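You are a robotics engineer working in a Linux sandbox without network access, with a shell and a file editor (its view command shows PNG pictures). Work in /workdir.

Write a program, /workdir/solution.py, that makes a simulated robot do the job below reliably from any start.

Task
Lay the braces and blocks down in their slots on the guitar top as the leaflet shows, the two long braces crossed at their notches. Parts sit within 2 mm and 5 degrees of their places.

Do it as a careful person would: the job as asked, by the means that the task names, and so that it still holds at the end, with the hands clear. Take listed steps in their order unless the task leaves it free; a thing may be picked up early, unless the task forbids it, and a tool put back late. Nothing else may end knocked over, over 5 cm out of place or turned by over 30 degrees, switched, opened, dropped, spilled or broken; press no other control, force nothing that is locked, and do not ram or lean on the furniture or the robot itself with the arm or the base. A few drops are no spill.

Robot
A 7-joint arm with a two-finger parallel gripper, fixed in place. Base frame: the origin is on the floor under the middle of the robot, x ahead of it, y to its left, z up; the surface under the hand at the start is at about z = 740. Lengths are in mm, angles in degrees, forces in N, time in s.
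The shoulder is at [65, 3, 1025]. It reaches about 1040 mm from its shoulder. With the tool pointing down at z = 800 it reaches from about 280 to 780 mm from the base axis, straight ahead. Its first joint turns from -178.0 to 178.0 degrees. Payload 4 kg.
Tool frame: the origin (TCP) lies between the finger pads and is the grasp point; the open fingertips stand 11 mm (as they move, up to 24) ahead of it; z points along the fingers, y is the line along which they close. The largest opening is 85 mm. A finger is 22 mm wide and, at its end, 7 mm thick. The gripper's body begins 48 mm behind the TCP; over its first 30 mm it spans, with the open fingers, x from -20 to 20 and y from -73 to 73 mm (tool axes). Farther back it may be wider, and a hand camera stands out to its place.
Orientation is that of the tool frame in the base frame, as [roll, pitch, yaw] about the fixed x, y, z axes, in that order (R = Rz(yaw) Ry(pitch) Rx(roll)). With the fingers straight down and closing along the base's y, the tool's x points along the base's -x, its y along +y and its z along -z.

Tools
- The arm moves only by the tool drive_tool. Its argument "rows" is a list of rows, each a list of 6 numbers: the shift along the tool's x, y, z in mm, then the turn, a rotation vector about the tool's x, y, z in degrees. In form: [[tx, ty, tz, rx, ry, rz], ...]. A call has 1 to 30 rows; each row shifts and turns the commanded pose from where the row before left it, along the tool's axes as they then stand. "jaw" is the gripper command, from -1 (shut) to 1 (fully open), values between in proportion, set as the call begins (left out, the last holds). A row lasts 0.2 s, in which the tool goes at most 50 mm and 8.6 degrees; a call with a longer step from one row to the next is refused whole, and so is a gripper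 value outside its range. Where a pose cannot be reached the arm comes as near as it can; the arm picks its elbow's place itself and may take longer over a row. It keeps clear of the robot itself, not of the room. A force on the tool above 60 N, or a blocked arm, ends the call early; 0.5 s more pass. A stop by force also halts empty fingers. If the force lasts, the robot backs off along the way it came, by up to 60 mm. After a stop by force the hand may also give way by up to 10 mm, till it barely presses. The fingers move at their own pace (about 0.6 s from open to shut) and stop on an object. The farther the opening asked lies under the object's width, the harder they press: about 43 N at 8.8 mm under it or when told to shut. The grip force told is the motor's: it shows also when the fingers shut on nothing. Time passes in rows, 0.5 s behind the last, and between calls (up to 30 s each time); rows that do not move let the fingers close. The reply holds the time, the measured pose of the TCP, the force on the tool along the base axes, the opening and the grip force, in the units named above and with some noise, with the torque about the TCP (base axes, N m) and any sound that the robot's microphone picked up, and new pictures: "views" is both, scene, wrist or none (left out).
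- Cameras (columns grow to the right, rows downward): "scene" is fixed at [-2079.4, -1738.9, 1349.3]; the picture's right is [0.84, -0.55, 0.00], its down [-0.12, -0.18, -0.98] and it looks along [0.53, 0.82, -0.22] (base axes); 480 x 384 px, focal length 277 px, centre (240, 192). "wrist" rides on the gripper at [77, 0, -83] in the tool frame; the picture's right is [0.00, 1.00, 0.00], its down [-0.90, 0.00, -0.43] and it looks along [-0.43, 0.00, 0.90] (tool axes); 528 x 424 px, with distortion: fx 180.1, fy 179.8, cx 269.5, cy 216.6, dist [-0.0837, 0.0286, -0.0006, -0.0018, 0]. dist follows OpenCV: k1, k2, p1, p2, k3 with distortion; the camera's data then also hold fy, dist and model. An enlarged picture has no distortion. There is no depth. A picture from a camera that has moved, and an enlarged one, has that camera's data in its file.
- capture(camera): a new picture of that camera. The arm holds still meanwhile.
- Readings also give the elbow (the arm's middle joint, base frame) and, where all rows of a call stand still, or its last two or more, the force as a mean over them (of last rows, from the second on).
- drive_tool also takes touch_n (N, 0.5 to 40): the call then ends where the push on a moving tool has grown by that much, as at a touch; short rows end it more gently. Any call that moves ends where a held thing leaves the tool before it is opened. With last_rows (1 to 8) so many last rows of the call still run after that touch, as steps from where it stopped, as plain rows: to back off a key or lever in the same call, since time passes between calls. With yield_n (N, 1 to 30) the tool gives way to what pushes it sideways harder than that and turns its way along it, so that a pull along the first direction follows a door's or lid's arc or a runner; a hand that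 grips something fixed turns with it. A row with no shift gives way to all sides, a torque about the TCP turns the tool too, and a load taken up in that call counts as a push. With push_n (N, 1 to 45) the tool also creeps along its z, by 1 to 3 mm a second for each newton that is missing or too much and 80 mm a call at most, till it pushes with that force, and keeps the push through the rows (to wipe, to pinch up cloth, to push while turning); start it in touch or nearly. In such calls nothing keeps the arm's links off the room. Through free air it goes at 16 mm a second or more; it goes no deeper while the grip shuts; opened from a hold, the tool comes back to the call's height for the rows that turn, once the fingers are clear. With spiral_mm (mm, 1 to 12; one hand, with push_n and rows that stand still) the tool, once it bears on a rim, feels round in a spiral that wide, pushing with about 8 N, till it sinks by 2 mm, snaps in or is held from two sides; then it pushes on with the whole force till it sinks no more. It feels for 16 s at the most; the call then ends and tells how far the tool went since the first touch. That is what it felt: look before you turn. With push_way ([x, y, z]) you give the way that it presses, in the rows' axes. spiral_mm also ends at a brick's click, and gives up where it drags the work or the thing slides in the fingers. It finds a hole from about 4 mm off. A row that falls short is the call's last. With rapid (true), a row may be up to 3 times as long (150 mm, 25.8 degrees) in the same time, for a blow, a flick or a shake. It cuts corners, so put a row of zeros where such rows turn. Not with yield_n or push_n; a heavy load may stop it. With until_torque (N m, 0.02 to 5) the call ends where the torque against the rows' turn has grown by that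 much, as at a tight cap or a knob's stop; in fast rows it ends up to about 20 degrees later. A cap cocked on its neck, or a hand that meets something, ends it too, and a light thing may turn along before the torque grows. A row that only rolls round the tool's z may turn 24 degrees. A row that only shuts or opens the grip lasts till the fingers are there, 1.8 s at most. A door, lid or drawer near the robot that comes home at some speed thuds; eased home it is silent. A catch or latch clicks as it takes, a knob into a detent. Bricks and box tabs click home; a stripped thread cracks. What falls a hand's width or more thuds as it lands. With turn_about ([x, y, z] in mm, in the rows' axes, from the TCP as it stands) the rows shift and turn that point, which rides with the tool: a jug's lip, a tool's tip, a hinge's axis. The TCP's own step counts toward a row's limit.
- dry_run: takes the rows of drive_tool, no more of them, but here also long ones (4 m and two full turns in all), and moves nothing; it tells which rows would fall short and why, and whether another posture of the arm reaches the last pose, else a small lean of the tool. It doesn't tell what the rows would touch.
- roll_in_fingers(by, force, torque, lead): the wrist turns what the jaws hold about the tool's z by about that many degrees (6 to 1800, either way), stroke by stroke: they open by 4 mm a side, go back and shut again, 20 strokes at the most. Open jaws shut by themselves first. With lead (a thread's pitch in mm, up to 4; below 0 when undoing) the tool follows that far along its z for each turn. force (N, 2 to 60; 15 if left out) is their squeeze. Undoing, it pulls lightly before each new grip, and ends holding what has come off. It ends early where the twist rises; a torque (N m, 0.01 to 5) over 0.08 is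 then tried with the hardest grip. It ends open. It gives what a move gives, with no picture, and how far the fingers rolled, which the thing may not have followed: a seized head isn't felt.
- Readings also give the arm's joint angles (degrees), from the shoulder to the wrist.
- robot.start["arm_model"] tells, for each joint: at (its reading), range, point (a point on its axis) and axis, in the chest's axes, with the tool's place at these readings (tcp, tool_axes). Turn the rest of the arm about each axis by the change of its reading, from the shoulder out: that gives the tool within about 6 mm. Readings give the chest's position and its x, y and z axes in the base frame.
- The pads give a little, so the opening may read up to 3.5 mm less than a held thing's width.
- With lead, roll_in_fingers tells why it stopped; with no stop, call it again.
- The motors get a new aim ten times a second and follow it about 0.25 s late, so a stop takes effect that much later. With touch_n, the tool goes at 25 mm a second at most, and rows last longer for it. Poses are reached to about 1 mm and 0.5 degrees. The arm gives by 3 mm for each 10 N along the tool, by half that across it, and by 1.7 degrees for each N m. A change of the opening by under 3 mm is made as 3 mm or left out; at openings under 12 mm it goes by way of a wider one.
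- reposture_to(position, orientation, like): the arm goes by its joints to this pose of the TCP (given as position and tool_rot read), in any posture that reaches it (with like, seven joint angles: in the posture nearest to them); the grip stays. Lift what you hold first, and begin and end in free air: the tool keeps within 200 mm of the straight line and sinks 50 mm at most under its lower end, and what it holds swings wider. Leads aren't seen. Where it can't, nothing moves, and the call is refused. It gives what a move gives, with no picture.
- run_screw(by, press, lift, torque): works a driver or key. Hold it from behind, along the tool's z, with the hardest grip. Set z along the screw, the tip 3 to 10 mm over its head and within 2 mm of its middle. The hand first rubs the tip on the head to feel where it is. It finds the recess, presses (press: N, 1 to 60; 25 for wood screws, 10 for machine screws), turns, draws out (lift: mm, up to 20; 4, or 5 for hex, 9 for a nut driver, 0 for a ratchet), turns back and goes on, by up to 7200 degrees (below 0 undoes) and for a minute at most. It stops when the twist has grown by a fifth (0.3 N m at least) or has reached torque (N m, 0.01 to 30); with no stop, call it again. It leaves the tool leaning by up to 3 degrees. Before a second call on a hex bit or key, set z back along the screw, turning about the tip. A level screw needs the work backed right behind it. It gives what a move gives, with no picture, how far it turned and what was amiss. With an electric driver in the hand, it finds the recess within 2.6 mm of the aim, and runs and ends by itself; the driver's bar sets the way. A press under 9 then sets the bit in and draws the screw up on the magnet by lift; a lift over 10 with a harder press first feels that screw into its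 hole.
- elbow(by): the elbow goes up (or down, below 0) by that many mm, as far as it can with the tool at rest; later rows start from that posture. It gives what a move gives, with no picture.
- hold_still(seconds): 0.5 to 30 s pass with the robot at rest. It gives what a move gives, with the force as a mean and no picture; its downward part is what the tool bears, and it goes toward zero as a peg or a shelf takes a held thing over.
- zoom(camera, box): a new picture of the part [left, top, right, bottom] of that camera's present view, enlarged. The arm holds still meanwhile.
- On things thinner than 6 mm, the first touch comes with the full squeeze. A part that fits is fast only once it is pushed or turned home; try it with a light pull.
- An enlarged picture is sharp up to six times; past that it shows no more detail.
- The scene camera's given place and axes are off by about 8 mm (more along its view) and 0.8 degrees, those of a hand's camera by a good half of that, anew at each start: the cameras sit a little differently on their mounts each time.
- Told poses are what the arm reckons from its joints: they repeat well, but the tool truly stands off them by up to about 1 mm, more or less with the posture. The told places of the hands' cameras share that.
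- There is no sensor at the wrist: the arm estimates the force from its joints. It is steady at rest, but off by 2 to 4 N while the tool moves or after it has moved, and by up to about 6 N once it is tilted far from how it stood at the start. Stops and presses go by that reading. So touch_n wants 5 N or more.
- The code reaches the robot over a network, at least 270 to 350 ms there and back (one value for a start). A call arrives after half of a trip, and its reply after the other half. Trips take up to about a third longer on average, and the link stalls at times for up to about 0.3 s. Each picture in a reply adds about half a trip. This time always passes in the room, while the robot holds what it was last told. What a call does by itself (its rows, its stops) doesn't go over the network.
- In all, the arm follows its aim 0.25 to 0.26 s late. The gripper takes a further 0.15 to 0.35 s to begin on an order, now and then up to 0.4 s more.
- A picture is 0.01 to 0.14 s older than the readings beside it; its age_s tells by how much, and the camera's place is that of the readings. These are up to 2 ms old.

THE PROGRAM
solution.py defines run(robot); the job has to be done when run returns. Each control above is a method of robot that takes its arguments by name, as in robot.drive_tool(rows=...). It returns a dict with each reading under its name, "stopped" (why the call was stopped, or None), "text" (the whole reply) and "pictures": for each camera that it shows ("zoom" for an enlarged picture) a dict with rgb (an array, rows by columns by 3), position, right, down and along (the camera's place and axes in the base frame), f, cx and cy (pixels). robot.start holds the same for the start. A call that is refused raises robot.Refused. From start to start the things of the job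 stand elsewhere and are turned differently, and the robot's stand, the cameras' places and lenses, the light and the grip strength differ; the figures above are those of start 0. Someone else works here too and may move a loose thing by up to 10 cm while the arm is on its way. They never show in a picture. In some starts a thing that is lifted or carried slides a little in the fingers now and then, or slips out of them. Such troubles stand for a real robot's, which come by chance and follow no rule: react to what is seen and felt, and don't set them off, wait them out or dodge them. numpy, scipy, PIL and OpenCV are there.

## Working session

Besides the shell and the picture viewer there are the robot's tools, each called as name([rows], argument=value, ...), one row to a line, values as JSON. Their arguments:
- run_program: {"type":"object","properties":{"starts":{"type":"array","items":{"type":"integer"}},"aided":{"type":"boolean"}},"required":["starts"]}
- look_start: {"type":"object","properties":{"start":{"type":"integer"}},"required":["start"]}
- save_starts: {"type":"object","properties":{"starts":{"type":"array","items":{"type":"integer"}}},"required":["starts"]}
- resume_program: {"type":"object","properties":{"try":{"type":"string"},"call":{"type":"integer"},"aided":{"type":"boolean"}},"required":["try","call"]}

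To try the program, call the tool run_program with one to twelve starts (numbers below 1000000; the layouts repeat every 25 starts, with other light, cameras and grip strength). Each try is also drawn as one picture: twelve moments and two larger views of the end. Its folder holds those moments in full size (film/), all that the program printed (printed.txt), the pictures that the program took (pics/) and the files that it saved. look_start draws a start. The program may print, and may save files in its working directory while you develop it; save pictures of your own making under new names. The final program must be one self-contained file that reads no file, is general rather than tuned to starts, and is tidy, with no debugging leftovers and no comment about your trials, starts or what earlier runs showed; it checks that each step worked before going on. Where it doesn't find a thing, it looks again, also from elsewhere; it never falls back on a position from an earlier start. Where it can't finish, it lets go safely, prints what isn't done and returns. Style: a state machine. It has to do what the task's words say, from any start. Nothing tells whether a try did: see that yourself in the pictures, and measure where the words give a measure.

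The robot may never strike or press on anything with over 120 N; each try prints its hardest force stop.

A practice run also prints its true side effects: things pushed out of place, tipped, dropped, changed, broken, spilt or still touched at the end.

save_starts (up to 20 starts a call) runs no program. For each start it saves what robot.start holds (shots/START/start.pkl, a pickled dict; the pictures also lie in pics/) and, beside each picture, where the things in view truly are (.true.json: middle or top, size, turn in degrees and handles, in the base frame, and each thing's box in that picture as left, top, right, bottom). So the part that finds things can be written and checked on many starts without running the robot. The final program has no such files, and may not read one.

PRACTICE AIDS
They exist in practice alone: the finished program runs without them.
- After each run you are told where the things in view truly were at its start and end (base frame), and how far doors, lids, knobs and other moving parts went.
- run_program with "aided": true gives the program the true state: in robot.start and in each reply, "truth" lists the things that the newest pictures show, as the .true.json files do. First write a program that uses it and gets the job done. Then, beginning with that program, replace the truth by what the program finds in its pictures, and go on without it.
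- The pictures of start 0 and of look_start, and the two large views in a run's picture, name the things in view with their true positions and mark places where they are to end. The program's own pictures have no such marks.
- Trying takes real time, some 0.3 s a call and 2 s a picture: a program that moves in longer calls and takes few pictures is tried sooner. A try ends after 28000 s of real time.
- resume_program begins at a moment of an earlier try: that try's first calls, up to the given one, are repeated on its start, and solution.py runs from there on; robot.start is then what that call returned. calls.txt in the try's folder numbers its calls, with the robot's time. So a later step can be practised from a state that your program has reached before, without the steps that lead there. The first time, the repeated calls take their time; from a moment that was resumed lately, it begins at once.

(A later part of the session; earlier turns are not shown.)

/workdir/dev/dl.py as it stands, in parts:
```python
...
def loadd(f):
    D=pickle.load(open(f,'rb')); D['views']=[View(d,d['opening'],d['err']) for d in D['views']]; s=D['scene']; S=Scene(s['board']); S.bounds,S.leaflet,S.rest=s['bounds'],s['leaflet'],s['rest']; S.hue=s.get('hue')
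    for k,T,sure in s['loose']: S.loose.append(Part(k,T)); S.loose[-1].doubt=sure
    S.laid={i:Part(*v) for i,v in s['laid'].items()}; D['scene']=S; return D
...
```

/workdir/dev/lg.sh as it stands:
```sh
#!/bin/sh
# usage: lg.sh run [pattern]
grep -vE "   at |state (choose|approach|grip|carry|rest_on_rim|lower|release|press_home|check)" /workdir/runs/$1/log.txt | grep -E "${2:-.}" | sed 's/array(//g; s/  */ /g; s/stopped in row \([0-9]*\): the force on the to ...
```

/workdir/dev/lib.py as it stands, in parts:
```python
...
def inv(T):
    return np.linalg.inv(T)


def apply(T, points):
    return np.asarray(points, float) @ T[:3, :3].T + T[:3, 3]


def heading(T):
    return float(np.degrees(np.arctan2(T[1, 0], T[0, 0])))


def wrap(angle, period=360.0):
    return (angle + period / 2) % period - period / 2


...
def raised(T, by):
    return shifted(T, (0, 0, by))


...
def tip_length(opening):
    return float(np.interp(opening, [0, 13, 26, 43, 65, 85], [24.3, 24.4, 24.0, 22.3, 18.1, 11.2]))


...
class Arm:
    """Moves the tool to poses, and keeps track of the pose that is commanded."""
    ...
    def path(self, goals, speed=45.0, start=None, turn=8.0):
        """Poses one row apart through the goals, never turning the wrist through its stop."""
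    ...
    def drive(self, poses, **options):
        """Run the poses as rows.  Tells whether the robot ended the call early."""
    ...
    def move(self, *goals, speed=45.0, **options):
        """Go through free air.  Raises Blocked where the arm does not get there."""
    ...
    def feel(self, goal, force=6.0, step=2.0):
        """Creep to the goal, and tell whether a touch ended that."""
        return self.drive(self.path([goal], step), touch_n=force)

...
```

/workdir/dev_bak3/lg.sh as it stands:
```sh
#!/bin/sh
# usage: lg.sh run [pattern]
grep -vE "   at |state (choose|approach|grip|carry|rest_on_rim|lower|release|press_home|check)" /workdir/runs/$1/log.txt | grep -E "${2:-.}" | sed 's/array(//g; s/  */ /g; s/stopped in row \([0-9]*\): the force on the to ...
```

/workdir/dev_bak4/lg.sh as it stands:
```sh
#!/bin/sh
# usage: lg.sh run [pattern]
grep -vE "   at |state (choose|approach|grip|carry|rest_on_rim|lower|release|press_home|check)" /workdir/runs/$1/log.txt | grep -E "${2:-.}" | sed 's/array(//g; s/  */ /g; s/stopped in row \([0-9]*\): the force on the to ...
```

```bash
cd /workdir/dev; cat p5_plan.py
```

```text
# ------------------------------------------------------------------ room for the hand
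ABOVE, HOVER, MOST_LEAN = 70.0, 32.0, 68.0
ROLL_FROM, ROLL_ROOM = 31.0, 82.0
PAD = np.array([(x, 0, -z) for x in np.arange(-10.5, 11) for z in np.arange(0.25, 24, 0.5)])


def skin(points, step):
    """Points about `step` apart on the hull of these points."""
    found = []
    for a, b, c in points[ConvexHull(points).simplices]:
        count = int(max(np.linalg.norm(b - a), np.linalg.norm(c - a), np.linalg.norm(c - b)) / step) + 1
        weights = np.array([(i, j, count - i - j) for i in range(count + 1) for j in range(count + 1 - i)])
        found.append(weights @ np.array([a, b, c]) / count)
    found = np.vstack([points] + found)
    return np.vstack([points, found[np.unique(np.floor(found / step), axis=0, return_index=True)[1]]])


@functools.lru_cache(maxsize=None)
def hand_points(opening):
    body, *fingers = finger_solids(opening)
    housing = [corners((-42, -45, -330), (42, 45, -78)), corners((40, -45, -125), (102, 45, -68))]
    return np.vstack([skin(solid, step) for solid, step in
                      zip([body] + fingers + housing, (10, 3, 4, 6, 3, 4, 6, 25, 12))])


class Room:
    """The scene's solids, for asking how far points keep off them."""

    def __init__(self, scene, *without, mat=True):
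        self.scene = scene
        solids = [s for i, s in enumerate(scene.fixtures()) if mat or i not in (1, 2)]
        solids += scene.rest_bars() + [part.solid() for part in scene.parts(*without)]
        self.solids = [(s.min(0) - 30, s.max(0) + 30, np.unique(ConvexHull(s).equations.round(5), axis=0))
                       for s in solids]
        self.to_board = inv(scene.board)

    def clearance(self, points):
        """The least distance to a solid or a wall, 30 at the most."""
        least = min(30.0, *(self.scene.bounds[1] - apply(self.to_board, points)[:, :2].max(0)))
        lowest, highest = points.min(0), points.max(0)
        for low, high, planes in self.solids:
            if (lowest < high).all() and (highest > low).all():
                near = points[((points > low) & (points < high)).all(1)]
                least = (near @ planes[:, :3].T + planes[:, 3]).max(1).min(initial=least)
        return least

    def around_hand(self, T, opening):
        return self.clearance(apply(T, hand_points(round(opening))))


# ------------------------------------------------------------------ ways to take and lay a part
# `lean` and `roll` are those of the hand as it sets the part down.
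Grasp = collections.namedtuple("Grasp", "tool opening width lean roll purpose")
Stroke = collections.namedtuple("Stroke", "start end arc")
LAY, MOVE, TURN = "lay in its slot", "move into the open", "turn onto its foot"


def seatings(kind, T):
    """The poses in which a part of this kind is as good as at T."""
    shape = SHAPES[kind]
    step = 360 if kind in (LOWER, UPPER) else 90 if shape.length == shape.width else 180
    return [T @ pose(yaw=turn) for turn in range(0, 360, step)]


def stance(part):
    """A frame under the part's middle with z upwards, and the part's axes along its x, y and z."""
    turn = part.pose[:3, :3]
    up = int(np.abs(turn[2]).argmax())
    axes = [axis for axis in range(3) if axis != up] + [up]
    frame = np.eye(4)
    frame[:3, 0], frame[:3, 2] = turn[:, axes[0]], turn[:, up] * np.sign(turn[2, up])
    frame[:3, 1] = np.cross(frame[:3, 2], frame[:3, 0])
    frame[:3, 3] = part.middle - frame[:3, 2] * part.shape.size[up] / 2
    return frame, axes


def cross_section(part, frame):
    """The frame moved under the part's cross-section there, its width, and the height of its lower shoulder."""
    points = apply(inv(frame) @ part.pose, part.shape.points)
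    _, y, z = points[np.abs(points[:, 0]) < np.abs(points[:, 0]).min() + 5].T
    middle = (y.min() + y.max()) / 2
    top = min(z[y <= middle].max(), z[y >= middle].max())
    return frame @ pose((0, middle, z.min())), np.ptp(y), top - z.min()


def rights(part, frame):
    """Whether a quarter turn that brings the frame's x upwards gets the part nearer to its foot."""
    before, after = part.pose[2, 2], frame[:3, 0] @ part.pose[:3, 2]
    return after > before + 0.5 if part.shape.scalloped else abs(after) > 0.5


def is_level(part):
    return np.abs(part.pose[2, :3]).max() > 0.995


def within(zone, points):
    """Whether any of the points lies in the box whose half axes are those of the frame `zone`."""
    return (np.abs(apply(inv(zone), points)) < 1).all(1).any()


def needs_rolling(part):
    """Whether it is one of the longer braces and lies on its side."""
    return part.shape.scalloped and part.shape.length > 70 and abs(part.pose[2, 1]) > 0.95


class Planner:
    """Chooses grasps, ways and places that the arm reaches and that touch nothing."""

    def __init__(self, arm, scene):
        self.arm, self.scene = arm, scene
        self.failed, self.kept_free = [], None

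    def workable(self, T):
        return self.arm.reaches(T, 1) and self.arm.reaches(raised(T, ABOVE), 1)

    def laying(self, part, held, seat, width, room=None):
        """The best seat for a part that is held so, with its cost; None if the hand does not fit."""
        room, options = room or Room(self.scene, part, mat=False), []
        for T in seatings(part.kind, seat):
            tool = T @ inv(held)
            lowest = apply(tool, hand_points(round(width)))[:, 2].min() - self.scene.level
            if tool[2, 2] < -0.85 and lowest > SLOT_FLOOR + 0.4 and self.workable(tool):
                gap = room.around_hand(tool, width + RELEASE)
                if gap > 0.5:
                    spin = self.arm.joints(tool)[2]
                    options.append((3 * max(0, 3.5 - gap) + max(0, MAT_TOP - lowest) + (spin / 110) ** 2, T))
        return min(options, key=lambda option: option[0], default=None)

    def holds(self, part, purpose):
        """Ways to hold the part, as (cost, frame, width, top, tips' height, lean, roll, skew)."""
        frame, axes = stance(part)
        frame = pose((*part.middle[:2], part.solid()[:, 2].min()), heading(frame))
        shape, height = part.shape, part.shape.size[axes[2]]
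        for turn in (0, 180, 90, 270):
            along, across = axes[:2] if turn % 180 == 0 else axes[1::-1]
            span, width = shape.size[[along, across]]
            if width > 70 or (shape.scalloped and axes[2] == 2 and across == 0):
                continue
            best, best_lean, reach, side = 0.0, 0, max(span / 2 - 8, 5), frame @ pose(yaw=turn)
            if purpose == LAY:
                lows = {max(SLOT_DEPTH + 0.7, height - d) if height > 5 else 1.0
                        for d in (min(0.62 * height, 19), 0.42 * height, 4.0)}
                best, reach = 42.0 if span > 250 else 0.0, 25 if span > 100 else 0.15 * span
                tilts = [(lean, 0, 0) for lean in (0, 6, -6, 12, -12, 18, 24)
                         if abs(lean) < 2.2 * height and (across == 1 or span == width)]
            elif purpose == TURN:
                lows, best, best_lean, reach = {max(1.0, height - 20)}, max(0.0, 9.5 - span / 2), MOST_LEAN - 90, 1
                tilts = [(lean, 0, 0) for lean in (0, -11, -22) if rights(part, side)
                         and -lean < 3.5 * (height - 7) + 1 and MOST_LEAN - lean > np.degrees(np.arctan2(span, height)) + 10]
            else:
                reach = max(shape.rise[0, 0] - FINGER_HALF, 1) if shape.scalloped and across == 2 else reach
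                tilts = list(itertools.product((0, 10, -10, 20, -20, 30, 40), (0, 7, -7, 14, -14), (0, 20, -20, 35, -35)))
            for offset in best + reach * np.array([0, 0.3, -0.3, 0.6, -0.6, 1, -1]):
                at, top = side @ pose((offset, 0, 0)), height if axes[2] != 2 or along else shape.top(offset)
                if purpose == MOVE:
                    at, width, top = cross_section(part, at)
                    over_mat = self.scene.level + MAT_TOP + 1.0 - at[2, 3]
                    lows = {max(1.0, low) for low in (top - 22, 0.45 * top, top - 4, over_mat) if low < top - 1.5}
                for low, (lean, roll, skew) in itertools.product(lows, tilts):
                    overlap = top - low - (width + 11) * abs(np.sin(np.radians(roll)))
                    if overlap > (1.5 if purpose == MOVE and not roll else 2.5):
                        cost = (3 * abs(offset - best) / reach + 5 * (low - min(lows)) / height + 12 * max(0, 2.5 - overlap)
                                + ((lean - best_lean) / 10) ** 2 + (roll / 4) ** 2 + (skew / 9) ** 2)
                        yield cost, at, width, top, low, lean, roll, skew

    def grasp(self, part, purpose, seat=None):
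        """The cost of the best grasp for this purpose, and the grasp; None if there is no room for one."""
        room, at_slot, best = Room(self.scene, part), Room(self.scene, part, mat=False), (np.inf, None)
        for cost, frame, width, top, low, lean, roll, skew in sorted(self.holds(part, purpose), key=lambda h: h[0]):
            if cost >= best[0]:
                break
            tool = hand((0, 0, 0), skew, lean, roll) @ pose((0, 0, -tip_length(width)))
            if not self.arm.reaches(frame @ raised(tool, low), -15):
                continue
            span = width / np.cos(np.radians(skew)) + 2 * FINGER_HALF * abs(np.tan(np.radians(skew)))
            for play in (6.0, 3.5, 2.0):
                opening = max(span + 2 * play, 12.0)
                lowest = min(apply(tool, hand_points(round(o)))[:, 2].min() for o in (width, min(opening, 85)))
                T = raised(tool, low - lowest)
                pad = apply(T, PAD + (0, 0, tip_length(width)))
                T = frame @ shifted(T, -np.r_[pad[pad[:, 2] < top].mean(0)[:2], 0])
                fits = opening <= 85 and apply(T, hand_points(round(width)))[:, 2].min() > self.scene.level + 0.5
                gap = room.around_hand(T, opening) if fits and self.workable(T) else -1
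                gap = min(gap, room.around_hand(T, width) + 1) if gap > 0.7 and purpose == MOVE else gap
                total = cost + 2.5 * max(0, 4 - gap) + (6 - play) + (self.arm.joints(T)[2] / 110) ** 2
                total += 8 * sum(np.linalg.norm((T - other)[:3] * (30, 0, 30, 1)) < 8 for other in self.failed)
                if gap > 0.7 and total < best[0]:
                    laying = self.laying(part, inv(T) @ part.pose, seat, width, at_slot) if purpose == LAY else (0,)
                    if laying is not None and total + laying[0] < best[0]:
                        best = total + laying[0], Grasp(T, opening, width, MOST_LEAN if purpose == TURN else lean, roll / 2, purpose)
        return best

    def hover(self, part, held, seat):
        """The hand's pose beside the slot in which the camera has the part against plain ground."""
        room, options = Room(self.scene, part), []
        seen = part.shape.points[apply(held, part.shape.points)[:, 0] > -FINGER_HALF]
        ahead = apply(held, seen)[:, 0]
        for along, side, aside in itertools.product((0, 8, -8, 16, -16), (1, -1), (10, 16, 22, 28)):
            T = raised(seat, HOVER) @ pose((along, side * (part.shape.width + aside), 0))
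            tool, points = T @ inv(held), apply(T, seen)
            eye = apply(tool, CAMERA_PLACE)
            behind = eye + (points - eye) * (self.scene.level + MAT_TOP - eye[2]) / (points[:, 2:] - eye[2])
            plain = np.minimum(self.scene.plain(behind), 5.0)
            if self.arm.reaches(tool) and room.clearance(points) > 8:
                worth = 2 * plain[ahead > ahead.max() - 2].mean() + plain.mean()
                options.append((worth - (abs(along) + aside) / 20, tool))
        return max(options, key=lambda option: option[0], default=(0, raised(seat, ABOVE) @ inv(held)))[1]

    def on_rim(self, part, held, seat, width):
        """Where the part is to rest on the mat first, a little aside."""
        level = raised(seat, SLOT_DEPTH)
        room = Room(self.scene, part, mat=False)

        def worth(T):
            gaps = room.around_hand(T @ inv(held), width), room.clearance(apply(raised(T, -0.2), part.shape.points))
            return min(*gaps, 2.5) - np.linalg.norm(T[:2, 3] - self.scene.board[:2, 3]) / 20

        return max((level @ pose((0, aside, 0)) for aside in (2.6, -2.6)), key=worth)

    def walls(self, lengths):
        """Frames at the foot of the board's side edges, that far from a corner, x pointing outwards."""
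        return [self.scene.board @ pose((end * (BOARD_HALF[0] - length), BOARD_SHIFT + side * BOARD_HALF[1], 0), 90 * side)
                for length, end, side in itertools.product(lengths, (1, -1), (1, -1))]

    def rolling_places(self, part):
        """The zones by the board in which the part may be rolled up, each with the loose parts in the way."""
        scene, half, found = self.scene, part.shape.length / 2, []
        room = Room(scene, *scene.loose)
        for wall in self.walls((25, 60, 100, 135)):
            line = apply(wall, np.linspace((ROLL_FROM, -half, 4), (ROLL_FROM, half, 4), 30))
            tools = [wall @ hand((x, 0, tip_length(0)), turn) for x, turn in ((ROLL_FROM + 26, 0), (ROLL_FROM, 90), (ROLL_FROM, -90))]
            if (apply(room.to_board, line)[:, 0].min() > scene.bounds[0, 0] + 28 and room.clearance(line) > 23
                    and all(self.workable(T) and room.around_hand(T, 20) > 3 for T in tools)):
                zone = wall @ np.diag([ROLL_ROOM, half + 17, 1000, 1])
                found.append((zone, [p for p in scene.loose if p is not part and within(zone, apply(p.pose, p.shape.points))]))
        return sorted(found, key=lambda place: len(place[1]))

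    def places(self, part, held, grasp):
        """The hand's poses, but for their height, for setting the part down, with margins; the best first."""
        scene, here, options = self.scene, self.arm.tool, []
        lying = Part(part.kind, hand((0, 0, 0), 0, grasp.lean, grasp.roll) @ held)
        if needs_rolling(lying):
            facing = np.degrees(np.arctan2(lying.pose[1, 2], lying.pose[0, 2]))
            for zone in (zone for zone, in_the_way in self.rolling_places(part) if not in_the_way):
                tool = hand((0, 0, 0), heading(zone) - facing, grasp.lean, grasp.roll)
                yield shifted(tool, apply(zone, (ROLL_FROM / ROLL_ROOM, 0, 0)) - Part(part.kind, tool @ held).middle), 12
        for x, y, turn in itertools.product(range(-140, 400, 30), range(-540, 541, 30), range(-120, 121, 30)):
            tool = hand(apply(scene.board, (x, y, 0)), heading(scene.board) + turn, grasp.lean, grasp.roll)
            if 370 < np.linalg.norm((tool[:3, 3] - self.arm.shoulder)[:2]) < 660 and abs(y) > BOARD_HALF[1] + 30:
                outwards = (tool @ held)[:3, 2] @ scene.board[:3, 0]
                options.append((np.linalg.norm((tool - here)[:2, 3]) + abs(wrap(hand_angles(tool)[0] - hand_angles(here)[0]))
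                                - 300 * outwards + 2 * max(0, abs(turn) - 90), tool))
        options.sort(key=lambda option: option[0])
        for margin, (_, tool) in itertools.product((29, 15, 8), options):
            if self.kept_free is None or not within(self.kept_free, apply(tool @ held, part.shape.points[::3])):
                yield tool, margin

    def free_place(self, part, held, grasp, avoid):
        """The hand's pose for setting the part down: in the open, or by the board if it is to be rolled up."""
        room, scene = Room(self.scene, part), self.scene
        points = apply(held, part.shape.points[::3])
        solid = np.vstack([apply(held, part.shape.vertices), hand_points(round(grasp.width))])
        for tool, margin in self.places(part, held, grasp):
            tool = raised(tool, scene.level - apply(tool, solid)[:, 2].min())
            if (self.workable(tool) and all(np.linalg.norm((tool[:3, 3] - other)[:2]) > 70 for other in avoid)
                    and (apply(room.to_board @ tool, points)[:, :2] > scene.bounds[0] + 25).all()
                    and room.clearance(apply(tool, points)) > margin
                    and room.around_hand(tool, min(grasp.width + RELEASE, 85)) > margin / 8
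                    and self.route(raised(tool, 25), part, points) is not None):
                return tool
        return None

    def best_stroke(self, part, options):
        """Of (worth, stroke) pairs, the best one that the shut hand has room for."""
        room, good = Room(self.scene, part), []
        for worth, stroke in options:
            gaps = [room.around_hand(T, 0) for T in stroke[:2]]
            if gaps[0] > 1.2 and gaps[1] > 0.5 and all(self.workable(T) for T in stroke[:2]):
                good.append((worth + 3 * min(gaps[0], 5) - abs(self.arm.joints(stroke.start)[2]) / 100, stroke))
        return max(good, key=lambda option: option[0], default=(0, None))[1]

    def drag(self, part):
        """A pull on the part's top that brings it to where the fingers fit round it."""
        room, (frame, axes), options = Room(self.scene, part), stance(part), []
        frame, width, _ = cross_section(part, pose(part.middle, heading(frame)))
        points = apply(raised(part.pose, 1.5), part.shape.points)
        local, length = apply(inv(frame) @ part.pose, part.shape.points), part.shape.size[axes[0]]
        starts = []
        for x, y, turn in itertools.product((0, 0.3 * length, -0.3 * length), range(-9, 10, 3), range(0, 360, 90)):
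            if abs(y) < width / 2 + 4:
                top = local[np.abs(local[:, 0] - x) < FINGER_HALF, 2].max()
                starts.append((abs(x) / 8 + abs(y), frame @ hand((x, y, top + tip_length(0)), turn)))
        grips = [frame @ hand((x * length, 0, tip_length(width) + 1.5), 0) for x in (0, 0.33, -0.33)]
        for angle, way in itertools.product(range(0, 360, 45), (14, 22, 32, 48, 70)):
            step = (frame @ pose(yaw=angle))[:3, 0] * way
            free = min(room.clearance(points + step * share) for share in (0.25, 0.5, 0.75, 1))
            on_bench = (apply(room.to_board, points + step)[:, :2] > self.scene.bounds[0] + 5).all()
            if on_bench and free > min(room.clearance(points), 1) - 0.5:
                gap = max(room.around_hand(shifted(T, step), min(width + 10, 85)) - 2 * (T is not grips[0]) for T in grips)
                may_topple = angle % 180 > 0 and local[:, 2].max() > 1.5 * width
                options += [(3 * min(gap, 8) - way / 8 - 14 * may_topple, step)] if gap > 1 else []
        options.sort(key=lambda option: -option[0])
        return self.best_stroke(part, ((worth - cost, Stroke(start, raised(shifted(start, step), -3), []))
                                       for worth, step in options[:3] for cost, start in starts))

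    def tipping(self, part):
        """A push that topples a part that stands tall, or rolls a flat one up against the board's edge."""
        room, (frame, axes), options = Room(self.scene, part), stance(part), []
        width, height = part.shape.size[axes[1:]]
        for side, turn in itertools.product((frame @ pose(yaw=yaw) for yaw in (90, 270)), (0, 180)):
            if not rights(part, side):
                continue
            way, angles = 0.0, np.radians(np.arange(0, 91, 7.5))
            if width > height:
                gaps = [apply(inv(wall), side[:3, 3])[0] - width / 2 for wall in self.walls((0,))
                        if wall[:3, 0] @ side[:3, 0] > 0.96]
                if not gaps or not -2 < gaps[0] < 35 or abs(apply(room.to_board, side[:3, 3])[0]) > BOARD_HALF[0] - 15:
                    continue
                way = gaps[0] + 4
                arc = [(3 * sin + width * (cos - 1) - 1.2, 0, (width - 2.5) * sin + (height - 3) * (cos - 1))
                       for sin, cos in zip(np.sin(angles), np.cos(angles))]
            else:
                if room.clearance(apply(side @ pose((-height - width, 0, 0)) @ inv(side), part.solid())) < 5:
                    continue
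                arc = [(width * (cos - 1) - (height - 3) * sin, 0, (width + 1) * sin + (height - 3) * (cos - 1))
                       for sin, cos in zip(np.sin(angles[:9]), np.cos(angles[:9]))]
            x, tip = width / 2 + FINGER_HALF, tip_length(0)
            options.append((0, Stroke(side @ hand((x + 7, 0, tip), turn), side @ hand((x - way, 0, tip + height - 3), turn),
                                      np.array(arc) @ side[:3, :3].T)))
        return self.best_stroke(part, options)

    def route(self, goal, carried=None, points=None, opening=None):
        """Goals that take the hand, and the points that it carries, up, across and down to `goal`."""
        room, here = Room(self.scene, carried), self.arm.tool
        body = np.vstack([hand_points(round(opening or self.arm.opening))] + ([] if points is None else [points]))

        def lifted(T, height):
            return raised(T, max(0.0, self.scene.level + height - apply(T, body)[:, 2].min()))

        def drawn_in(T, by):
            return shifted(T, -by * self.scene.board[:3, 0])

        best = (-np.inf, None)
        for back, height in itertools.product((0, 80, 160), (48, 66, 110)):
            ends = [lifted(here, height), lifted(goal, height)]
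            vias = [drawn_in(T, min(back, max(0.0, apply(room.to_board, T[:3, 3])[0]))) for T in ends]
            goals = [ends[0]] + (vias if back else []) + [ends[1]]
            poses = self.arm.path(goals[1:], 22.0, goals[0], 4.0)
            if all(self.arm.reaches(T, -6) for T in poses):
                gap = min(room.clearance(apply(T, body)) for T in poses)
                if gap > best[0]:
                    best = gap, goals + [goal]
                if gap > 14:
                    break
        at_ends = min(room.clearance(apply(lifted(T, 48), body)) for T in (here, goal))
        return best[1] if best[0] > np.clip(at_ends - 1.5, 0, 3) else None
```

```bash
cd /workdir/dev; cat x_roll.py; echo ------; cat hook_roll2.py; echo -----; cat vars.txt; echo ------; cat hook_drop.py; echo -----; cat devlog.py; echo ----; diff <(cat lib.py devlog.py) ../solution.py | head -80
```

```text
import sys
from dl import *
D=loadd('../runs/032_start5/d001.pkl'); S=D['scene']
open('../solution.py','w').write(open('lib.py').read()+f'''
log=lambda *a,**k:None
def run(robot):
    arm=Arm(robot); B=np.array({S.board.tolist()}); way=B[:3,1]; h,w=8,13
    T=arm.tool.copy(); T[2,3]=B[2,3]+tip_length(0)+5+0.06
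    def tell(name):
        r=robot.capture(camera='wrist')
        t=[t for t in r['truth'] if t['name']=='tone bar']; t=min(t,key=lambda t:np.linalg.norm(np.array(t['centre'])-T[:3,3]))
        tip=apply(inv(B),arm.tool[:3,3])+(0,11+221.5,-tip_length(0))
        print(name,'tip',tip[1:].round(1),'part',(apply(inv(B),t['centre'])+(0,221.5,0))[1:].round(1),t.get('tilt'),t['foot_top_z'],'F',(np.array(arm.reply['force'])@B[:3,:3])[1:].round(1))
    tell('0')
'''+sys.stdin.read())
------

# ---- dev experiment: variants of the roll-up
def _exp(J):
    global rights
    arm,S=J.arm,J.scene; J.slot=0; J.count=lambda *a:1
    kind=_KIND[int(round(S.board[0,3]/50))%len(_KIND)]; log('EXP',kind)
    def go(state,stop=None):
        while state is not None and state!=J.choose and state!=stop:
            log('state',state.__name__); state=state()
        return state
    def settle():
        while True:
            J.part=next((p for p in S.loose if p.doubt=='stance'),None)
            if J.part is None: break
            go(J.examine)
        if S.missing(): go(J.survey); settle()
    for attempt in range(6):
        settle()
        if any(p.kind==kind and p.pose[2,2]<.9 for p in S.loose): break
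        opts=[]
        for p in S.loose:
            if p.kind!=kind: continue
            keep=rights; rights=lambda *a:True; st=J.planner.tipping(p); rights=keep
            if st: opts.append((abs(arm.joints(st.start)[2]),st,p))
        if opts:
            _,J.stroke,J.part=min(opts,key=lambda o:o[0]); go(J.push); continue
        c=[(J.planner.grasp(p,MOVE),p) for p in S.loose if p.kind==kind]
        (cost,J.grasp),J.part=min(c,key=lambda o:o[0][0]); go(J.approach)
    todo=list(_VARS); last=None
    for it in range(3*len(todo)):
        settle()
        J.part=next((p for p in S.loose if p.kind==kind and p.pose[2,2]<.9),None)
        if J.part is None:
            J.part=part=min((p for p in S.loose if p.kind==kind),key=lambda p:np.linalg.norm(p.middle-last))
            out=np.sign(apply(inv(S.board),part.middle)[1]); w,h=part.shape.size[1:]
            F=pose(part.pose[:3,3],heading(part.pose)+90); F=F if out*(F[:3,0]@S.board[:3,1])>0 else F@pose(yaw=180)
            T=min((F@hand((w/2-3+11,0,h+tip_length(0)),t) for t in (0,180)),key=lambda T:abs(arm.joints(T)[2]))
            J.travel(raised(T,25)); arm.set_jaws(0,3); hh=J.press(T)
            arm.drive([shifted(raised(T,hh-1),F[:3,:3]@(h*np.sin(a)+3-3*np.cos(a),0,3*np.sin(a)+h*np.cos(a)-h)) for a in np.radians(np.arange(0,50,6))])
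            arm.move(raised(arm.tool,8),raised(arm.tool,ABOVE)); log('RESET'); go(J.examine); continue
        last=J.part.middle
        if not todo: break
        if go(J.stand_up,J.push)!=J.push: continue
        if not len(J.stroke.arc): go(J.push); continue
        v=todo.pop(0); part=J.part; h,w=part.shape.size[1:]
        ch=J.sight(J.stroke.start,60)
        if ch is None: continue
        start,end=ch@J.stroke.start,ch@J.stroke.end
        arm.move(raised(start,45),jaw=-1); arm.set_jaws(0,3); arm.move(raised(start,25))
        hh=J.press(start,2.5); end=raised(end,hh+3-v['under']); way=(end-start)[:3,3]*(1,1,0); way/=np.linalg.norm(way)
        arm.move(raised(start,end[2,3]-start[2,3])); t=arm.feel(shifted(end,way*10),8,2)
        log('   pushed',t,untwist(inv(end)@arm.tool).round(2)[:3],arm.reply['force'])
        T=raised(arm.command,end[2,3]-arm.command[2,3]); c=h-v['under']
        if 'force' in v:
            n=v['rows']; arm.drive([raised(T,(w-c+v['dz'])*(i+1)/n) for i in range(n)],push_n=v['force'],push_way=(way@T[:3,:3]).round(3).tolist())
        else:
            arm.drive([shifted(T,-way*((h-c)*np.sin(a)+w*(np.cos(a)-1)-v['pre'])+(0,0,(w+v['dz'])*np.sin(a)+c*(np.cos(a)-1))) for a in np.radians(np.arange(0,v['to']+1,5))],touch_n=30)
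        log('   arc',untwist(inv(T)@arm.tool).round(1)[:3],arm.reply['force'],arm.reply['stopped'])
        arm.command=arm.tool; arm.move(raised(arm.tool,8),raised(arm.tool,ABOVE))
        part.pose=shifted(part.pose,(end-start)[:3,3]*(.6,.6,0)); last=part.middle; go(J.examine)
        p=min((p for p in S.loose if p.kind==kind),key=lambda p:np.linalg.norm(p.middle-last),default=part)
        log('RESULT',v,p.pose[2,:3].round(1),(p.pose[:3,2]@way).round(1),apply(inv(S.board),p.middle).round(1))
def _ch(self):
    _exp(self)
_ch.__name__='choose'; Job.choose=_ch
-----
_KIND=['tone bar']
_VARS=[dict(under=3,pre=1.2,dz=-2.5,to=90),dict(under=3,pre=1.2,dz=-0.5,to=80),dict(under=3,force=8,rows=16,dz=0),dict(under=5,pre=1.2,dz=-1.5,to=80)]*2
------

# ---- drop hook
_carry=Job.carry; _DROPPED=set(); _RNG=[]
def carry(self):
    arm,part=self.arm,self.part
    if not _RNG: _RNG.append(np.random.default_rng(int(abs(self.scene.board[0,3]*1000))%100000)); _RNG.append(DROP_SLOTS(_RNG[0]))
    rng=_RNG[0]
    if self.slot in _DROPPED or self.slot not in _RNG[1]: return _carry(self)
    _DROPPED.add(self.slot); mode=rng.choice(['travel','travel','hover','low'])
    laying=self.planner.laying(part,self.held,self.seat_of(self.slot),self.grasp.width)
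    if laying is None: return _carry(self)
    goal=self.planner.hover(part,self.held,laying[1]); jaw=jaw_for(self.grasp.width+8)
    if mode=='travel':
        poses=arm.path(self.planner.route(goal,part,apply(self.held,part.shape.points[::3])))
        over=[i for i,T in enumerate(poses) if self.scene.on_board((T@self.held)[:3,3])]
        i=max(1,min(rng.choice(over)-3,len(poses)-4)); arm.drive(poses[:i]); arm.drive(poses[i:i+4],jaw=jaw)
    else:
        self.travel(goal)
        if mode=='low': arm.move(raised(laying[1],rng.uniform(6,12)+(9 if part.kind==UPPER else 0))@pose((*rng.uniform(-3,3,2),0))@inv(self.held))
        arm.drive([arm.command]*3,jaw=jaw)
    arm.move(raised(arm.tool,50)); arm.set_jaws(0,3)
    log('HOOK',self.slot,mode)
    raise Blocked('hook')
Job.carry=carry
_choose=Job.choose
def choose(self):
    if STOP_AT in self.scene.laid: return None
    return _choose(self)
Job.choose=choose
-----


# ---- dev
import pickle as _pk, time as _tm
_N=[0]; _JOB=[]
def _pic(v):
    M=v.tool@MOUNT
    return dict(rgb=v.rgb.astype(np.uint8),f=v.focal[0],cx=v.centre[0]+.5,cy=v.centre[1]+.5,position=M[:3,3],right=M[:3,0],down=M[:3,1],along=M[:3,2],opening=v.opening,err=untwist(inv(M)@v.camera))
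def _scene(S):
    return dict(board=S.board,bounds=S.bounds,leaflet=S.leaflet,rest=S.rest,hue=S.hue,loose=[(p.kind,p.pose,p.doubt) for p in S.loose],laid={k:(p.kind,p.pose) for k,p in S.laid.items()})
def _tr(J,d):
    if 'held' not in d or not d['truth']: return ''
    m=J.part.middle; t=min(d['truth'],key=lambda t:np.linalg.norm(m-t['centre']))
    return f" truth {((t['centre']-m)@J.arm.tool[:3,:3]).round(1)} {wrap(t['yaw']-heading(J.part.pose),180):.0f} tilt {t.get('tilt')}"
def log(*a,dump=None):
    J=_JOB[0]; tag=''
    if dump:
        _N[0]+=1; d=dict(dump); d['views']=[_pic(v) for v in d['views']]; d['scene']=_scene(d['scene']); d['truth']=J.arm.last_truth
        tag=f' #{_N[0]}'+_tr(J,d); _pk.dump(d,open(f'd{_N[0]:03d}.pkl','wb'))
    with np.printoptions(suppress=True,linewidth=200), open('log.txt','a') as f: print(f"{J.arm.reply['time_s']:6.1f}",*a,tag,file=f)
def run(robot):
    J=Job(robot); _JOB.append(J); J.arm.last_truth=None; z=robot.zoom
    class R:
        def __getattr__(s,k): return getattr(robot,k)
        def zoom(s,**k):
            r=z(**k); J.arm.last_truth=r.get('truth'); return r
    J.arm.robot=R()
    J.run()
----
2063,2081c2063
< 
< # ---- dev
< import pickle as _pk, time as _tm
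< _N=[0]; _JOB=[]
< def _pic(v):
<     M=v.tool@MOUNT
<     return dict(rgb=v.rgb.astype(np.uint8),f=v.focal[0],cx=v.centre[0]+.5,cy=v.centre[1]+.5,position=M[:3,3],right=M[:3,0],down=M[:3,1],along=M[:3,2],opening=v.opening,err=untwist(inv(M)@v.camera))
< def _scene(S):
<     return dict(board=S.board,bounds=S.bounds,leaflet=S.leaflet,rest=S.rest,hue=S.hue,loose=[(p.kind,p.pose,p.doubt) for p in S.loose],laid={k:(p.kind,p.pose) for k,p in S.laid.items()})
< def _tr(J,d):
<     if 'held' not in d or not d['truth']: return ''
<     m=J.part.middle; t=min(d['truth'],key=lambda t:np.linalg.norm(m-t['centre']))
<     return f" truth {((t['centre']-m)@J.arm.tool[:3,:3]).round(1)} {wrap(t['yaw']-heading(J.part.pose),180):.0f} tilt {t.get('tilt')}"
< def log(*a,dump=None):
<     J=_JOB[0]; tag=''
<     if dump:
<         _N[0]+=1; d=dict(dump); d['views']=[_pic(v) for v in d['views']]; d['scene']=_scene(d['scene']); d['truth']=J.arm.last_truth
<         tag=f' #{_N[0]}'+_tr(J,d); _pk.dump(d,open(f'd{_N[0]:03d}.pkl','wb'))
<     with np.printoptions(suppress=True,linewidth=200), open('log.txt','a') as f: print(f"{J.arm.reply['time_s']:6.1f}",*a,tag,file=f)
---
> log=lambda *a,**k:None
2083,2089c2065,2075
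<     J=Job(robot); _JOB.append(J); J.arm.last_truth=None; z=robot.zoom
<     class R:
<         def __getattr__(s,k): return getattr(robot,k)
<         def zoom(s,**k):
<             r=z(**k); J.arm.last_truth=r.get('truth'); return r
<     J.arm.robot=R()
<     J.run()
---
>     arm=Arm(robot); B=np.array([[0.7075664661717923, -0.7066467971689689, 0.0, 404.46652768011785], [0.7066467971689689, 0.7075664661717923, 0.0, 307.92124134691863], [0.0, 0.0, 1.0, 739.6490875568728], [0.0, 0.0, 0.0, 1.0]]); way=B[:3,1]; h,w=8,13
>     T=arm.tool.copy(); T[2,3]=B[2,3]+tip_length(0)+5+0.06
>     def tell(name):
>         r=robot.capture(camera='wrist')
>         t=[t for t in r['truth'] if t['name']=='tone bar']; t=min(t,key=lambda t:np.linalg.norm(np.array(t['centre'])-T[:3,3]))
>         tip=apply(inv(B),arm.tool[:3,3])+(0,11+221.5,-tip_length(0))
>         print(name,'tip',tip[1:].round(1),'part',(apply(inv(B),t['centre'])+(0,221.5,0))[1:].round(1),t.get('tilt'),t['foot_top_z'],'F',(np.array(arm.reply['force'])@B[:3,:3])[1:].round(1))
>     tell('0')
>     c=5
>     for a in np.radians(np.arange(0,91,10)):
>         arm.drive([shifted(T,-way*((h-c)*np.sin(a)+w*(np.cos(a)-1)-1.2)+(0,0,(w-2.5)*np.sin(a)+c*(np.cos(a)-1)))]*2); tell(round(np.degrees(a)))
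```

```bash
cd /workdir/dev; cat f.sh; awk '$1>830 && $1<1040' ../runs/030_start24/log.txt | grep -v "   at \|   reg " | cut -c1-170 | head -120
```

```text
#!/bin/sh
./lg.sh $1 . 500 | grep -vE " reg | check " | sed 's/np.float64//g; s/[()]//g; s/\. / /g; s/\.\]/]/g' | grep -E "${2:-.}" | cut -c1-${3:-120}
 838.6    touch [-0.29  0.01  0.12  0.09 -0.07  0.36] [0.1, -0.6, 0.0] 
 842.6    pushed [ 4.6  -0.71  0.1  -0.2   0.63  0.05] None 
 846.1    arc [1.9, -4.6, 6.8] None 
 847.9 state examine 
 860.7    round [423. 151. 743.]  #66
 860.7    strays 1626 [('tone ', 3151, np.float64(0.76)), ('tone ', 3152, np.float64(0.76)), ('tone ', 1950, np.float64(0.56)), ('tone ', 1969, np.float64(0.53))] 
 860.7 state choose 
 860.7 state select 
 860.7 SLOT 11 tone bar cost 38.0 [38, 8, -10, 7] move [145.  -9.  12.] 
 860.7 state approach 
 873.4    look [ 0.34 -0.93 -0.36] 1.0  #67
 880.5    down [ 0.47  0.23  0.2  -0.09 -0.08  0.07] None 
 880.5 state grip 
 882.3    grip 0.0 19.3 [0.6, -5.9, 1.6] 
 886.6 state choose 
 886.6 state examine 
 893.0 examined [('tone bar', array([-0., -0.,  1.]), array([2., 1., 1.]))]  #68
 893.0 state choose 
 893.0 state select 
 893.0 SLOT 11 tone bar cost 26.2 [29, 8, -10, 7] move [-20. -10.  14.] 
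 893.0 state approach 
 906.2    look [-0.53  0.46 -0.25] 1.0  #69
 913.5    down [ 0.1  -0.2   0.07 -0.01  0.28 -0.1 ] None 
 913.5 state grip 
 915.3    grip 0.0 21.5 [0.1, -2.9, 2.1] 
 919.4 state choose 
 919.4 state examine 
 925.3 examined [('tone bar', array([-0.,  0.,  1.]), array([2., 1., 0.]))]  #70
 925.3 state choose 
 925.3 state select 
 925.3 SLOT 11 tone bar cost 27.0 [29, 8, -10, -7] move [-160.  -10.  -14.] 
 925.3 state approach 
 941.5    look [-0.04  0.24 -0.2 ] 1.0  #71
 948.6    down [-0.56  0.21  0.22 -0.13  0.09  0.46] None 
 948.6 state grip 
 950.4    grip 0.0 22.3 [1.3, -5.7, 8.2] 
 954.5 state choose 
 954.5 state examine 
 964.1 examined [('tone bar', array([-0., -0.,  1.]), array([ 0., -1., -0.]))]  #72
 964.1 state choose 
 964.1 state select 
 964.1 SLOT 11 tone bar cost 26.7 [29, 8, 10, 7] move [20. 10. 14.] 
 964.1 state approach 
 976.4    look [ 0.07 -0.08 -0.05] 1.0  #73
 983.5    down [ 0.03 -0.61  0.17  0.11 -0.01 -0.05] None 
 983.5 state grip 
 985.5    grip 0.0 21.5 [0.5, -3.7, 4.4] 
 990.1 state choose 
 990.1 state examine 
 995.4 examined [('tone bar', array([-0., -0.,  1.]), array([-1.,  0.,  0.]))]  #74
 995.4 state choose 
 995.4 state select 
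 995.4 SLOT 11 tone bar cost 27.1 [29, 8, -10, 7] move [-20. -10.  14.] 
 995.4 state approach 
1008.8    look [-0.5   0.35 -0.14] 1.0  #75
1015.8    down [ 0.27 -0.12 -0.53 -0.1   0.    0.  ] None 
1015.8 state grip 
1017.9    grip 0.0 19.6 [2.5, -3.2, 1.6] 
1021.5 state choose 
1021.5 state examine 
1027.3 examined [('tone bar', array([ 0., -1., -0.]), array([ 6., -5., -3.]))]  #76
1027.3 state choose 
1027.3 state select 
1027.3 state stand_up 
1027.3 state push 
1033.0    look [-0.24  0.   -0.  ] 1.0  #77
```

```bash
cd /workdir/dev; cat ../runs/033_start5/printed.txt | cut -c1-200; ls ../runs/033_start5; tail -5 ../runs/033_start5/calls.txt | cut -c1-200
```

```text
0 tip [-12.5   5.4] part [-6.4  4.4] 90 [740.0, 748.0] F [-2.6  0.7]
0 tip [-12.5   4.7] part [-6.4  4.4] 90 [740.0, 748.0] F [-4.2  0.9]
10 tip [-12.5   5.2] part [-6.4  4.4] 87 [740.0, 749.0] F [-4.6 -0.5]
20 tip [-12.6   7.3] part [-7.1  5.4] 79 [740.0, 751.0] F [-4.2 -0.8]
30 tip [-12.2   9.2] part [-7.1  6.4] 70 [740.0, 752.0] F [-4.9 -0.3]
40 tip [-12.    9.7] part [-7.1  7.4] 66 [741.0, 753.0] F [-6.4 -0.3]
50 tip [-7.7 10. ] part [-10.    4.4] 90 [740.0, 748.0] F [-0.1  0.9]
60 tip [-7.1 10.5] part [-10.    4.4] 90 [740.0, 748.0] F [-0.9  0.9]
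70 tip [-4.5 11.4] part [-10.    4.4] 90 [740.0, 748.0] F [-1.6  0.7]
80 tip [-2.7 10.4] part [-10.    4.4] 90 [740.0, 748.0] F [-1.4  1. ]
90 tip [-0.8 10.1] part [-10.    4.4] 90 [740.0, 748.0] F [-1.3 -0.2]
calls.txt
film
film.png
pics
printed.txt
solution.py
100 198.7 s capture
101 200.1 s drive_tool
102 200.4 s capture
103 201.8 s drive_tool
104 202.2 s capture
```

```bash
cd /workdir/dev; cat > x_roll2.py <<'EOF'
import sys
from dl import *
D=loadd('../runs/032_start5/d001.pkl'); S=D['scene']
open('../solution.py','w').write(open('lib.py').read()+f'''
log=lambda *a,**k:None
def run(robot):
    arm=Arm(robot); B=np.array({S.board.tolist()}); way=B[:3,1]; h,w=8,13
    T0=arm.tool.copy(); loc=apply(inv(B),T0[:3,3])
    def at(x,z):
        T=T0.copy(); T[:3,3]=apply(B,(loc[0],-221.5-x-11,z+tip_length(0))); return T
    def tipnow():
        t=apply(inv(B),arm.tool[:3,3]); return np.array([-221.5-11-t[1],t[2]-tip_length(0)]).round(1)
    def part():
        r=robot.capture(camera='wrist')
        t=[t for t in r['truth'] if t['name']=='tone bar']; t=min(t,key=lambda t:np.linalg.norm(np.array(t['centre'])-T0[:3,3]))
        c=apply(inv(B),t['centre'])
        return -221.5-c[1],c[2],t.get('tilt') or 0,wrap(t['yaw']-heading(B),180)
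    def up():
        arm.command=arm.tool; arm.move(raised(arm.tool,8),at(tipnow()[0],30))
    def reset():
        for _ in range(3):
            x,z,tilt,yaw=part()
            if tilt>45: return x
            arm.move(at(x+1,30),at(x+1,18)); arm.feel(at(x+1,5),9,2); z=tipnow()[1]
            arm.drive([at(x+1+13*np.sin(a)+3-3*np.cos(a),z-1+3*np.sin(a)+13*np.cos(a)-13) for a in np.radians(np.arange(0,50,6))]); up()
    def towall(c,force=8):
        x=reset()
        arm.move(at(x+14,30),at(x+14,c)); arm.feel(at(5,c),force,2)
        return tipnow()[0]
    def result(v):
        f=(np.array(arm.reply['force'])@B[:3,:3])[1:].round(1); t=tipnow(); up(); p=part()
        print('OK  ' if p[2]<10 else 'fail',v,'tip',t,'F',f,'part',np.round(p,1))
    up()
'''+sys.stdin.read())
EOF
python3 x_roll2.py <<'EOF'
    def arc(c,pre,lift,n,to=85):
        out=[]
        for a in np.radians(np.linspace(0,to,n+1)[1:]):
            extra=lift*np.interp(np.degrees(a),[0,20,45,65,90],[0,.5,1,.5,0])
            out.append((w*np.cos(a)+(h-c)*np.sin(a)-pre, w*np.sin(a)+c*np.cos(a)+extra))
        return out
    for v in [(3,1.5,2,8),(3,1.5,0,8),(4,1.2,2,16),(3,2.5,2,8),(2,2,1,8)]*3:
        x0=towall(v[0])
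        arm.drive([at(*p) for p in arc(*v)]); result((v,x0))
EOF
```

```text
(no output)
```

resume_program(try="032_start5", call=83, aided=true)

```text
start 5: the program ran to its end; ended at 377 s after 116 calls; force stops 1, the hardest at 60 N; side effects: none; picture: runs/034_start5/film.png
truly, at the start (base frame, mm): long lower brace middle [295.0, 556.0, 748.0], turned -144.0 degrees; long upper brace middle [615.0, 86.0, 748.0], turned 39.0 degrees; thick brace middle [231.0, 563.0, 749.0], turned 47.0 degrees; tone bar middle [681.0, -71.0, 747.0], turned 155.0 degrees; tone bar middle [857.0, 253.0, 747.0], turned 92.0 degrees; short brace middle [476.0, 23.0, 745.0], turned 60.0 degrees; short brace middle [671.0, 219.0, 745.0], turned 35.0 degrees; neck block middle [856.0, 27.0, 760.0], turned -19.0 degrees; tail block middle [781.0, 17.0, 760.0], turned 133.0 degrees; square cleat middle [682.0, 17.0, 743.0], turned 27.0 degrees; bracing leaflet middle [637.0, 501.0, 873.0], turned -41.0 degrees
truly, at the end (base frame, mm): long lower brace middle [295.0, 556.0, 748.0], turned -144.0 degrees; long upper brace middle [615.0, 86.0, 748.0], turned 39.0 degrees; thick brace middle [231.0, 563.0, 749.0], turned 47.0 degrees; tone bar middle [668.0, 245.0, 747.0], turned -132.0 degrees; tone bar middle [857.0, 253.0, 747.0], turned 92.0 degrees; short brace middle [667.0, 59.0, 745.0], turned 15.0 degrees; short brace middle [725.0, 110.0, 745.0], turned 28.0 degrees; neck block middle [856.0, 27.0, 760.0], turned -19.0 degrees; tail block middle [781.0, 17.0, 760.0], turned 133.0 degrees; bracing leaflet middle [637.0, 501.0, 873.0], turned -41.0 degrees
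fail ((3, 1.5, 2, 8), np.float64(12.5)) tip [ 4.3 14.1] F [-1.6 -0.4] part [ 7.8  4.4 90.   0. ]
OK   ((3, 1.5, 0, 8), np.float64(12.4)) tip [ 4.  13.2] F [-1.2  0.3] part [4.3 7.4 0.  0. ]
fail ((4, 1.2, 2, 16), np.float64(12.5)) tip [ 3.  13.5] F [-1.4  0.9] part [ 7.1  4.4 90.   0. ]
OK   ((3, 2.5, 2, 8), np.float64(12.7)) tip [ 2.7 12.8] F [-0.8  1.1] part [3.6 7.4 0.  0. ]
OK   ((2, 2, 1, 8), np.float64(12.5)) tip [11.9 14.7] F [-8.7  1.1] part [11.4  7.4  0.  -5. ]
fail ((3, 1.5, 2, 8), np.float64(12.4)) tip [ 3.6 12.7] F [-1.5  1.2] part [ 9.3  4.4 90.   2. ]
OK   ((3, 1.5, 0, 8), np.float64(12.5)) tip [ 4.2 13.1] F [-0.4  0.5] part [4.3 7.4 0.  0. ]
fail ((4, 1.2, 2, 16), np.float64(12.5)) tip [ 3.9 13.3] F [-1.6 -1.4] part [ 8.5  4.4 90.   2. ]
OK   ((3, 2.5, 2, 8), np.float64(12.5)) tip [ 2.7 13.1] F [-2.1 -0.2] part [3.6 7.4 0.  0. ]
fail ((2, 2, 1, 8), np.float64(12.3)) tip [ 4.8 11.6] F [-1.1  0.5] part [ 6.4  4.4 90.   0. ]
fail ((3, 1.5, 2, 8), np.float64(12.5)) tip [ 4.2 12.8] F [-1.8 -0.1] part [ 9.3  4.4 90.   2. ]
fail ((3, 1.5, 0, 8), np.float64(12.3)) tip [ 8.1 13.6] F [-0.9  0.2] part [22.7  4.4 90.   6. ]
fail ((4, 1.2, 2, 16), np.float64(12.6)) tip [ 3.2 12.2] F [-0.8  0.7] part [ 6.4  4.4 90.   0. ]
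fail ((3, 2.5, 2, 8), np.float64(12.5)) tip [ 3.3 13.3] F [-0.8  0.8] part [ 8.5  4.4 90.   1. ]
OK   ((2, 2, 1, 8), np.float64(12.4)) tip [ 5.1 13. ] F [-1.3  0.3] part [9.2 7.4 0.  3. ]
```

```bash
cd /workdir/dev; python3 -c "import mujoco" 2>&1 | tail -1; python3 x_roll2.py <<'EOF'
    # e = finger's outer edge (tip x + 22)
    def E(e,z): return at(e-22,z)
    x,z,tilt,yaw=part()
    arm.move(at(x-11,30),at(x-11,13)); arm.feel(at(x-11,2),9,2); z=tipnow()[1]
    arm.drive(arm.path([at(x-11+45,z-2)],8)); up(); print(part())
    for v in [(2.5,1.5,12),(3.5,1.5,12),(2.5,.8,6),(3.5,2.5,12),(1.8,1.2,12)]*2:
        x,z,tilt,yaw=part()
        if tilt<45: x=reset()
        if x<40:
            arm.move(at(x-11,30),at(x-11,13)); arm.feel(at(x-11,2),9,2); z=tipnow()[1]
            arm.drive(arm.path([at(45-11,z-2)],8)); up(); x=part()[0]
        arm.move(E(x-12,30),E(x-12,2.5)); arm.drive(arm.path([E(x-3,2.5)],2)); xf=tipnow()[0]+22
        d,pre,n=v
        arm.command=arm.tool; arm.move(E(xf-2,2.5),E(xf-2,12),E(xf+d,12)); arm.feel(E(xf+d,9),9,2); t0=tipnow()+(22-xf,0)
        A=np.radians(np.linspace(0,85,n+1))
        arm.drive([E(xf+d*np.cos(a)-8*np.sin(a),max(1,d*np.sin(a)+8*np.cos(a)-pre)) for a in A]); result((v,round(xf,1),t0.round(1)))
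EOF
```

```text
(no output)
```

resume_program(try="032_start5", call=83, aided=true)

```text
start 5: the program crashed; ended at 214 s after 19 calls; force stops 0; side effects: none; picture: runs/035_start5/film.png
truly, at the start (base frame, mm): long lower brace middle [295.0, 556.0, 748.0], turned -144.0 degrees; long upper brace middle [615.0, 86.0, 748.0], turned 39.0 degrees; thick brace middle [231.0, 563.0, 749.0], turned 47.0 degrees; tone bar middle [681.0, -71.0, 747.0], turned 155.0 degrees; tone bar middle [857.0, 253.0, 747.0], turned 92.0 degrees; short brace middle [476.0, 23.0, 745.0], turned 60.0 degrees; short brace middle [671.0, 219.0, 745.0], turned 35.0 degrees; neck block middle [856.0, 27.0, 760.0], turned -19.0 degrees; tail block middle [781.0, 17.0, 760.0], turned 133.0 degrees; square cleat middle [682.0, 17.0, 743.0], turned 27.0 degrees; bracing leaflet middle [637.0, 501.0, 873.0], turned -41.0 degrees
truly, at the end (base frame, mm): long lower brace middle [295.0, 556.0, 748.0], turned -144.0 degrees; long upper brace middle [615.0, 86.0, 748.0], turned 39.0 degrees; thick brace middle [231.0, 563.0, 749.0], turned 47.0 degrees; tone bar middle [661.0, 242.0, 744.0], turned -135.0 degrees; neck block middle [856.0, 27.0, 760.0], turned -19.0 degrees; tail block middle [781.0, 17.0, 760.0], turned 133.0 degrees; bracing leaflet middle [637.0, 501.0, 873.0], turned -41.0 degrees
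(np.float64(6.422216366976102), np.float64(4.350912443127186), 90, 0.037259688017911685)
Traceback (most recent call last):
  File "solution.py", line 2107, in run
    arm.drive([E(xf+d*np.cos(a)-8*np.sin(a),max(1,d*np.sin(a)+8*np.cos(a)-pre)) for a in A]); result((v,round(xf,1),t0.round(1)))
                                                                                              ~~~~~~^^^^^^^^^^^^^^^^^^^^^^^^^^^^^
  File "solution.py", line 2089, in result
    f=(np.array(arm.reply['force'])@B[:3,:3])[1:].round(1); t=tipnow(); up(); p=part()
                                                                        ~~^^
  File "solution.py", line 2077, in up
    arm.command=arm.tool; arm.move(raised(arm.tool,8),at(tipnow()[0],30))
                          ~~~~~~~~^^^^^^^^^^^^^^^^^^^^^^^^^^^^^^^^^^^^^^^
  File "solution.py", line 616, in move
    raise Blocked(self.reply["stopped"] or "the arm fell short of a pose")
<run_path>.Blocked: the arm fell short of a pose
```

```bash
cd /workdir/dev; cat > b2.txt <<'EOF'
    # e = finger's outer edge (tip x + 22)
    def E(e,z): return at(e-22,z)
    for v in [(2.5,1.5,12),(3.5,1.5,12),(2.5,.8,6),(3.5,2.5,12),(1.8,1.2,12)]*2:
        x,z,tilt,yaw=part()
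        if tilt<45: x=reset()
        if x<42:
            e=max(x-11,2.5)
            arm.move(at(e,30),at(e,13)); arm.feel(at(e,2),9,2); z=tipnow()[1]
            arm.drive(arm.path([at(e+50-x,z-2)],8)); up(); x=part()[0]; print('dragged',x)
        arm.move(E(x-12,30),E(x-12,2.5)); arm.drive(arm.path([E(x-3,2.5)],2)); xf=tipnow()[0]+22
        d,pre,n=v
        arm.command=arm.tool; arm.move(E(xf-2,2.5),E(xf-2,12),E(xf+d,12)); arm.feel(E(xf+d,9),9,2); t0=tipnow()+(22-xf,0)
        A=np.radians(np.linspace(0,85,n+1))
        arm.drive([E(xf+d*np.cos(a)-8*np.sin(a),max(1,d*np.sin(a)+8*np.cos(a)-pre)) for a in A]); result((v,round(xf,1),t0.round(1)))
EOF
python3 x_roll2.py < b2.txt
```

```text
(no output)
```

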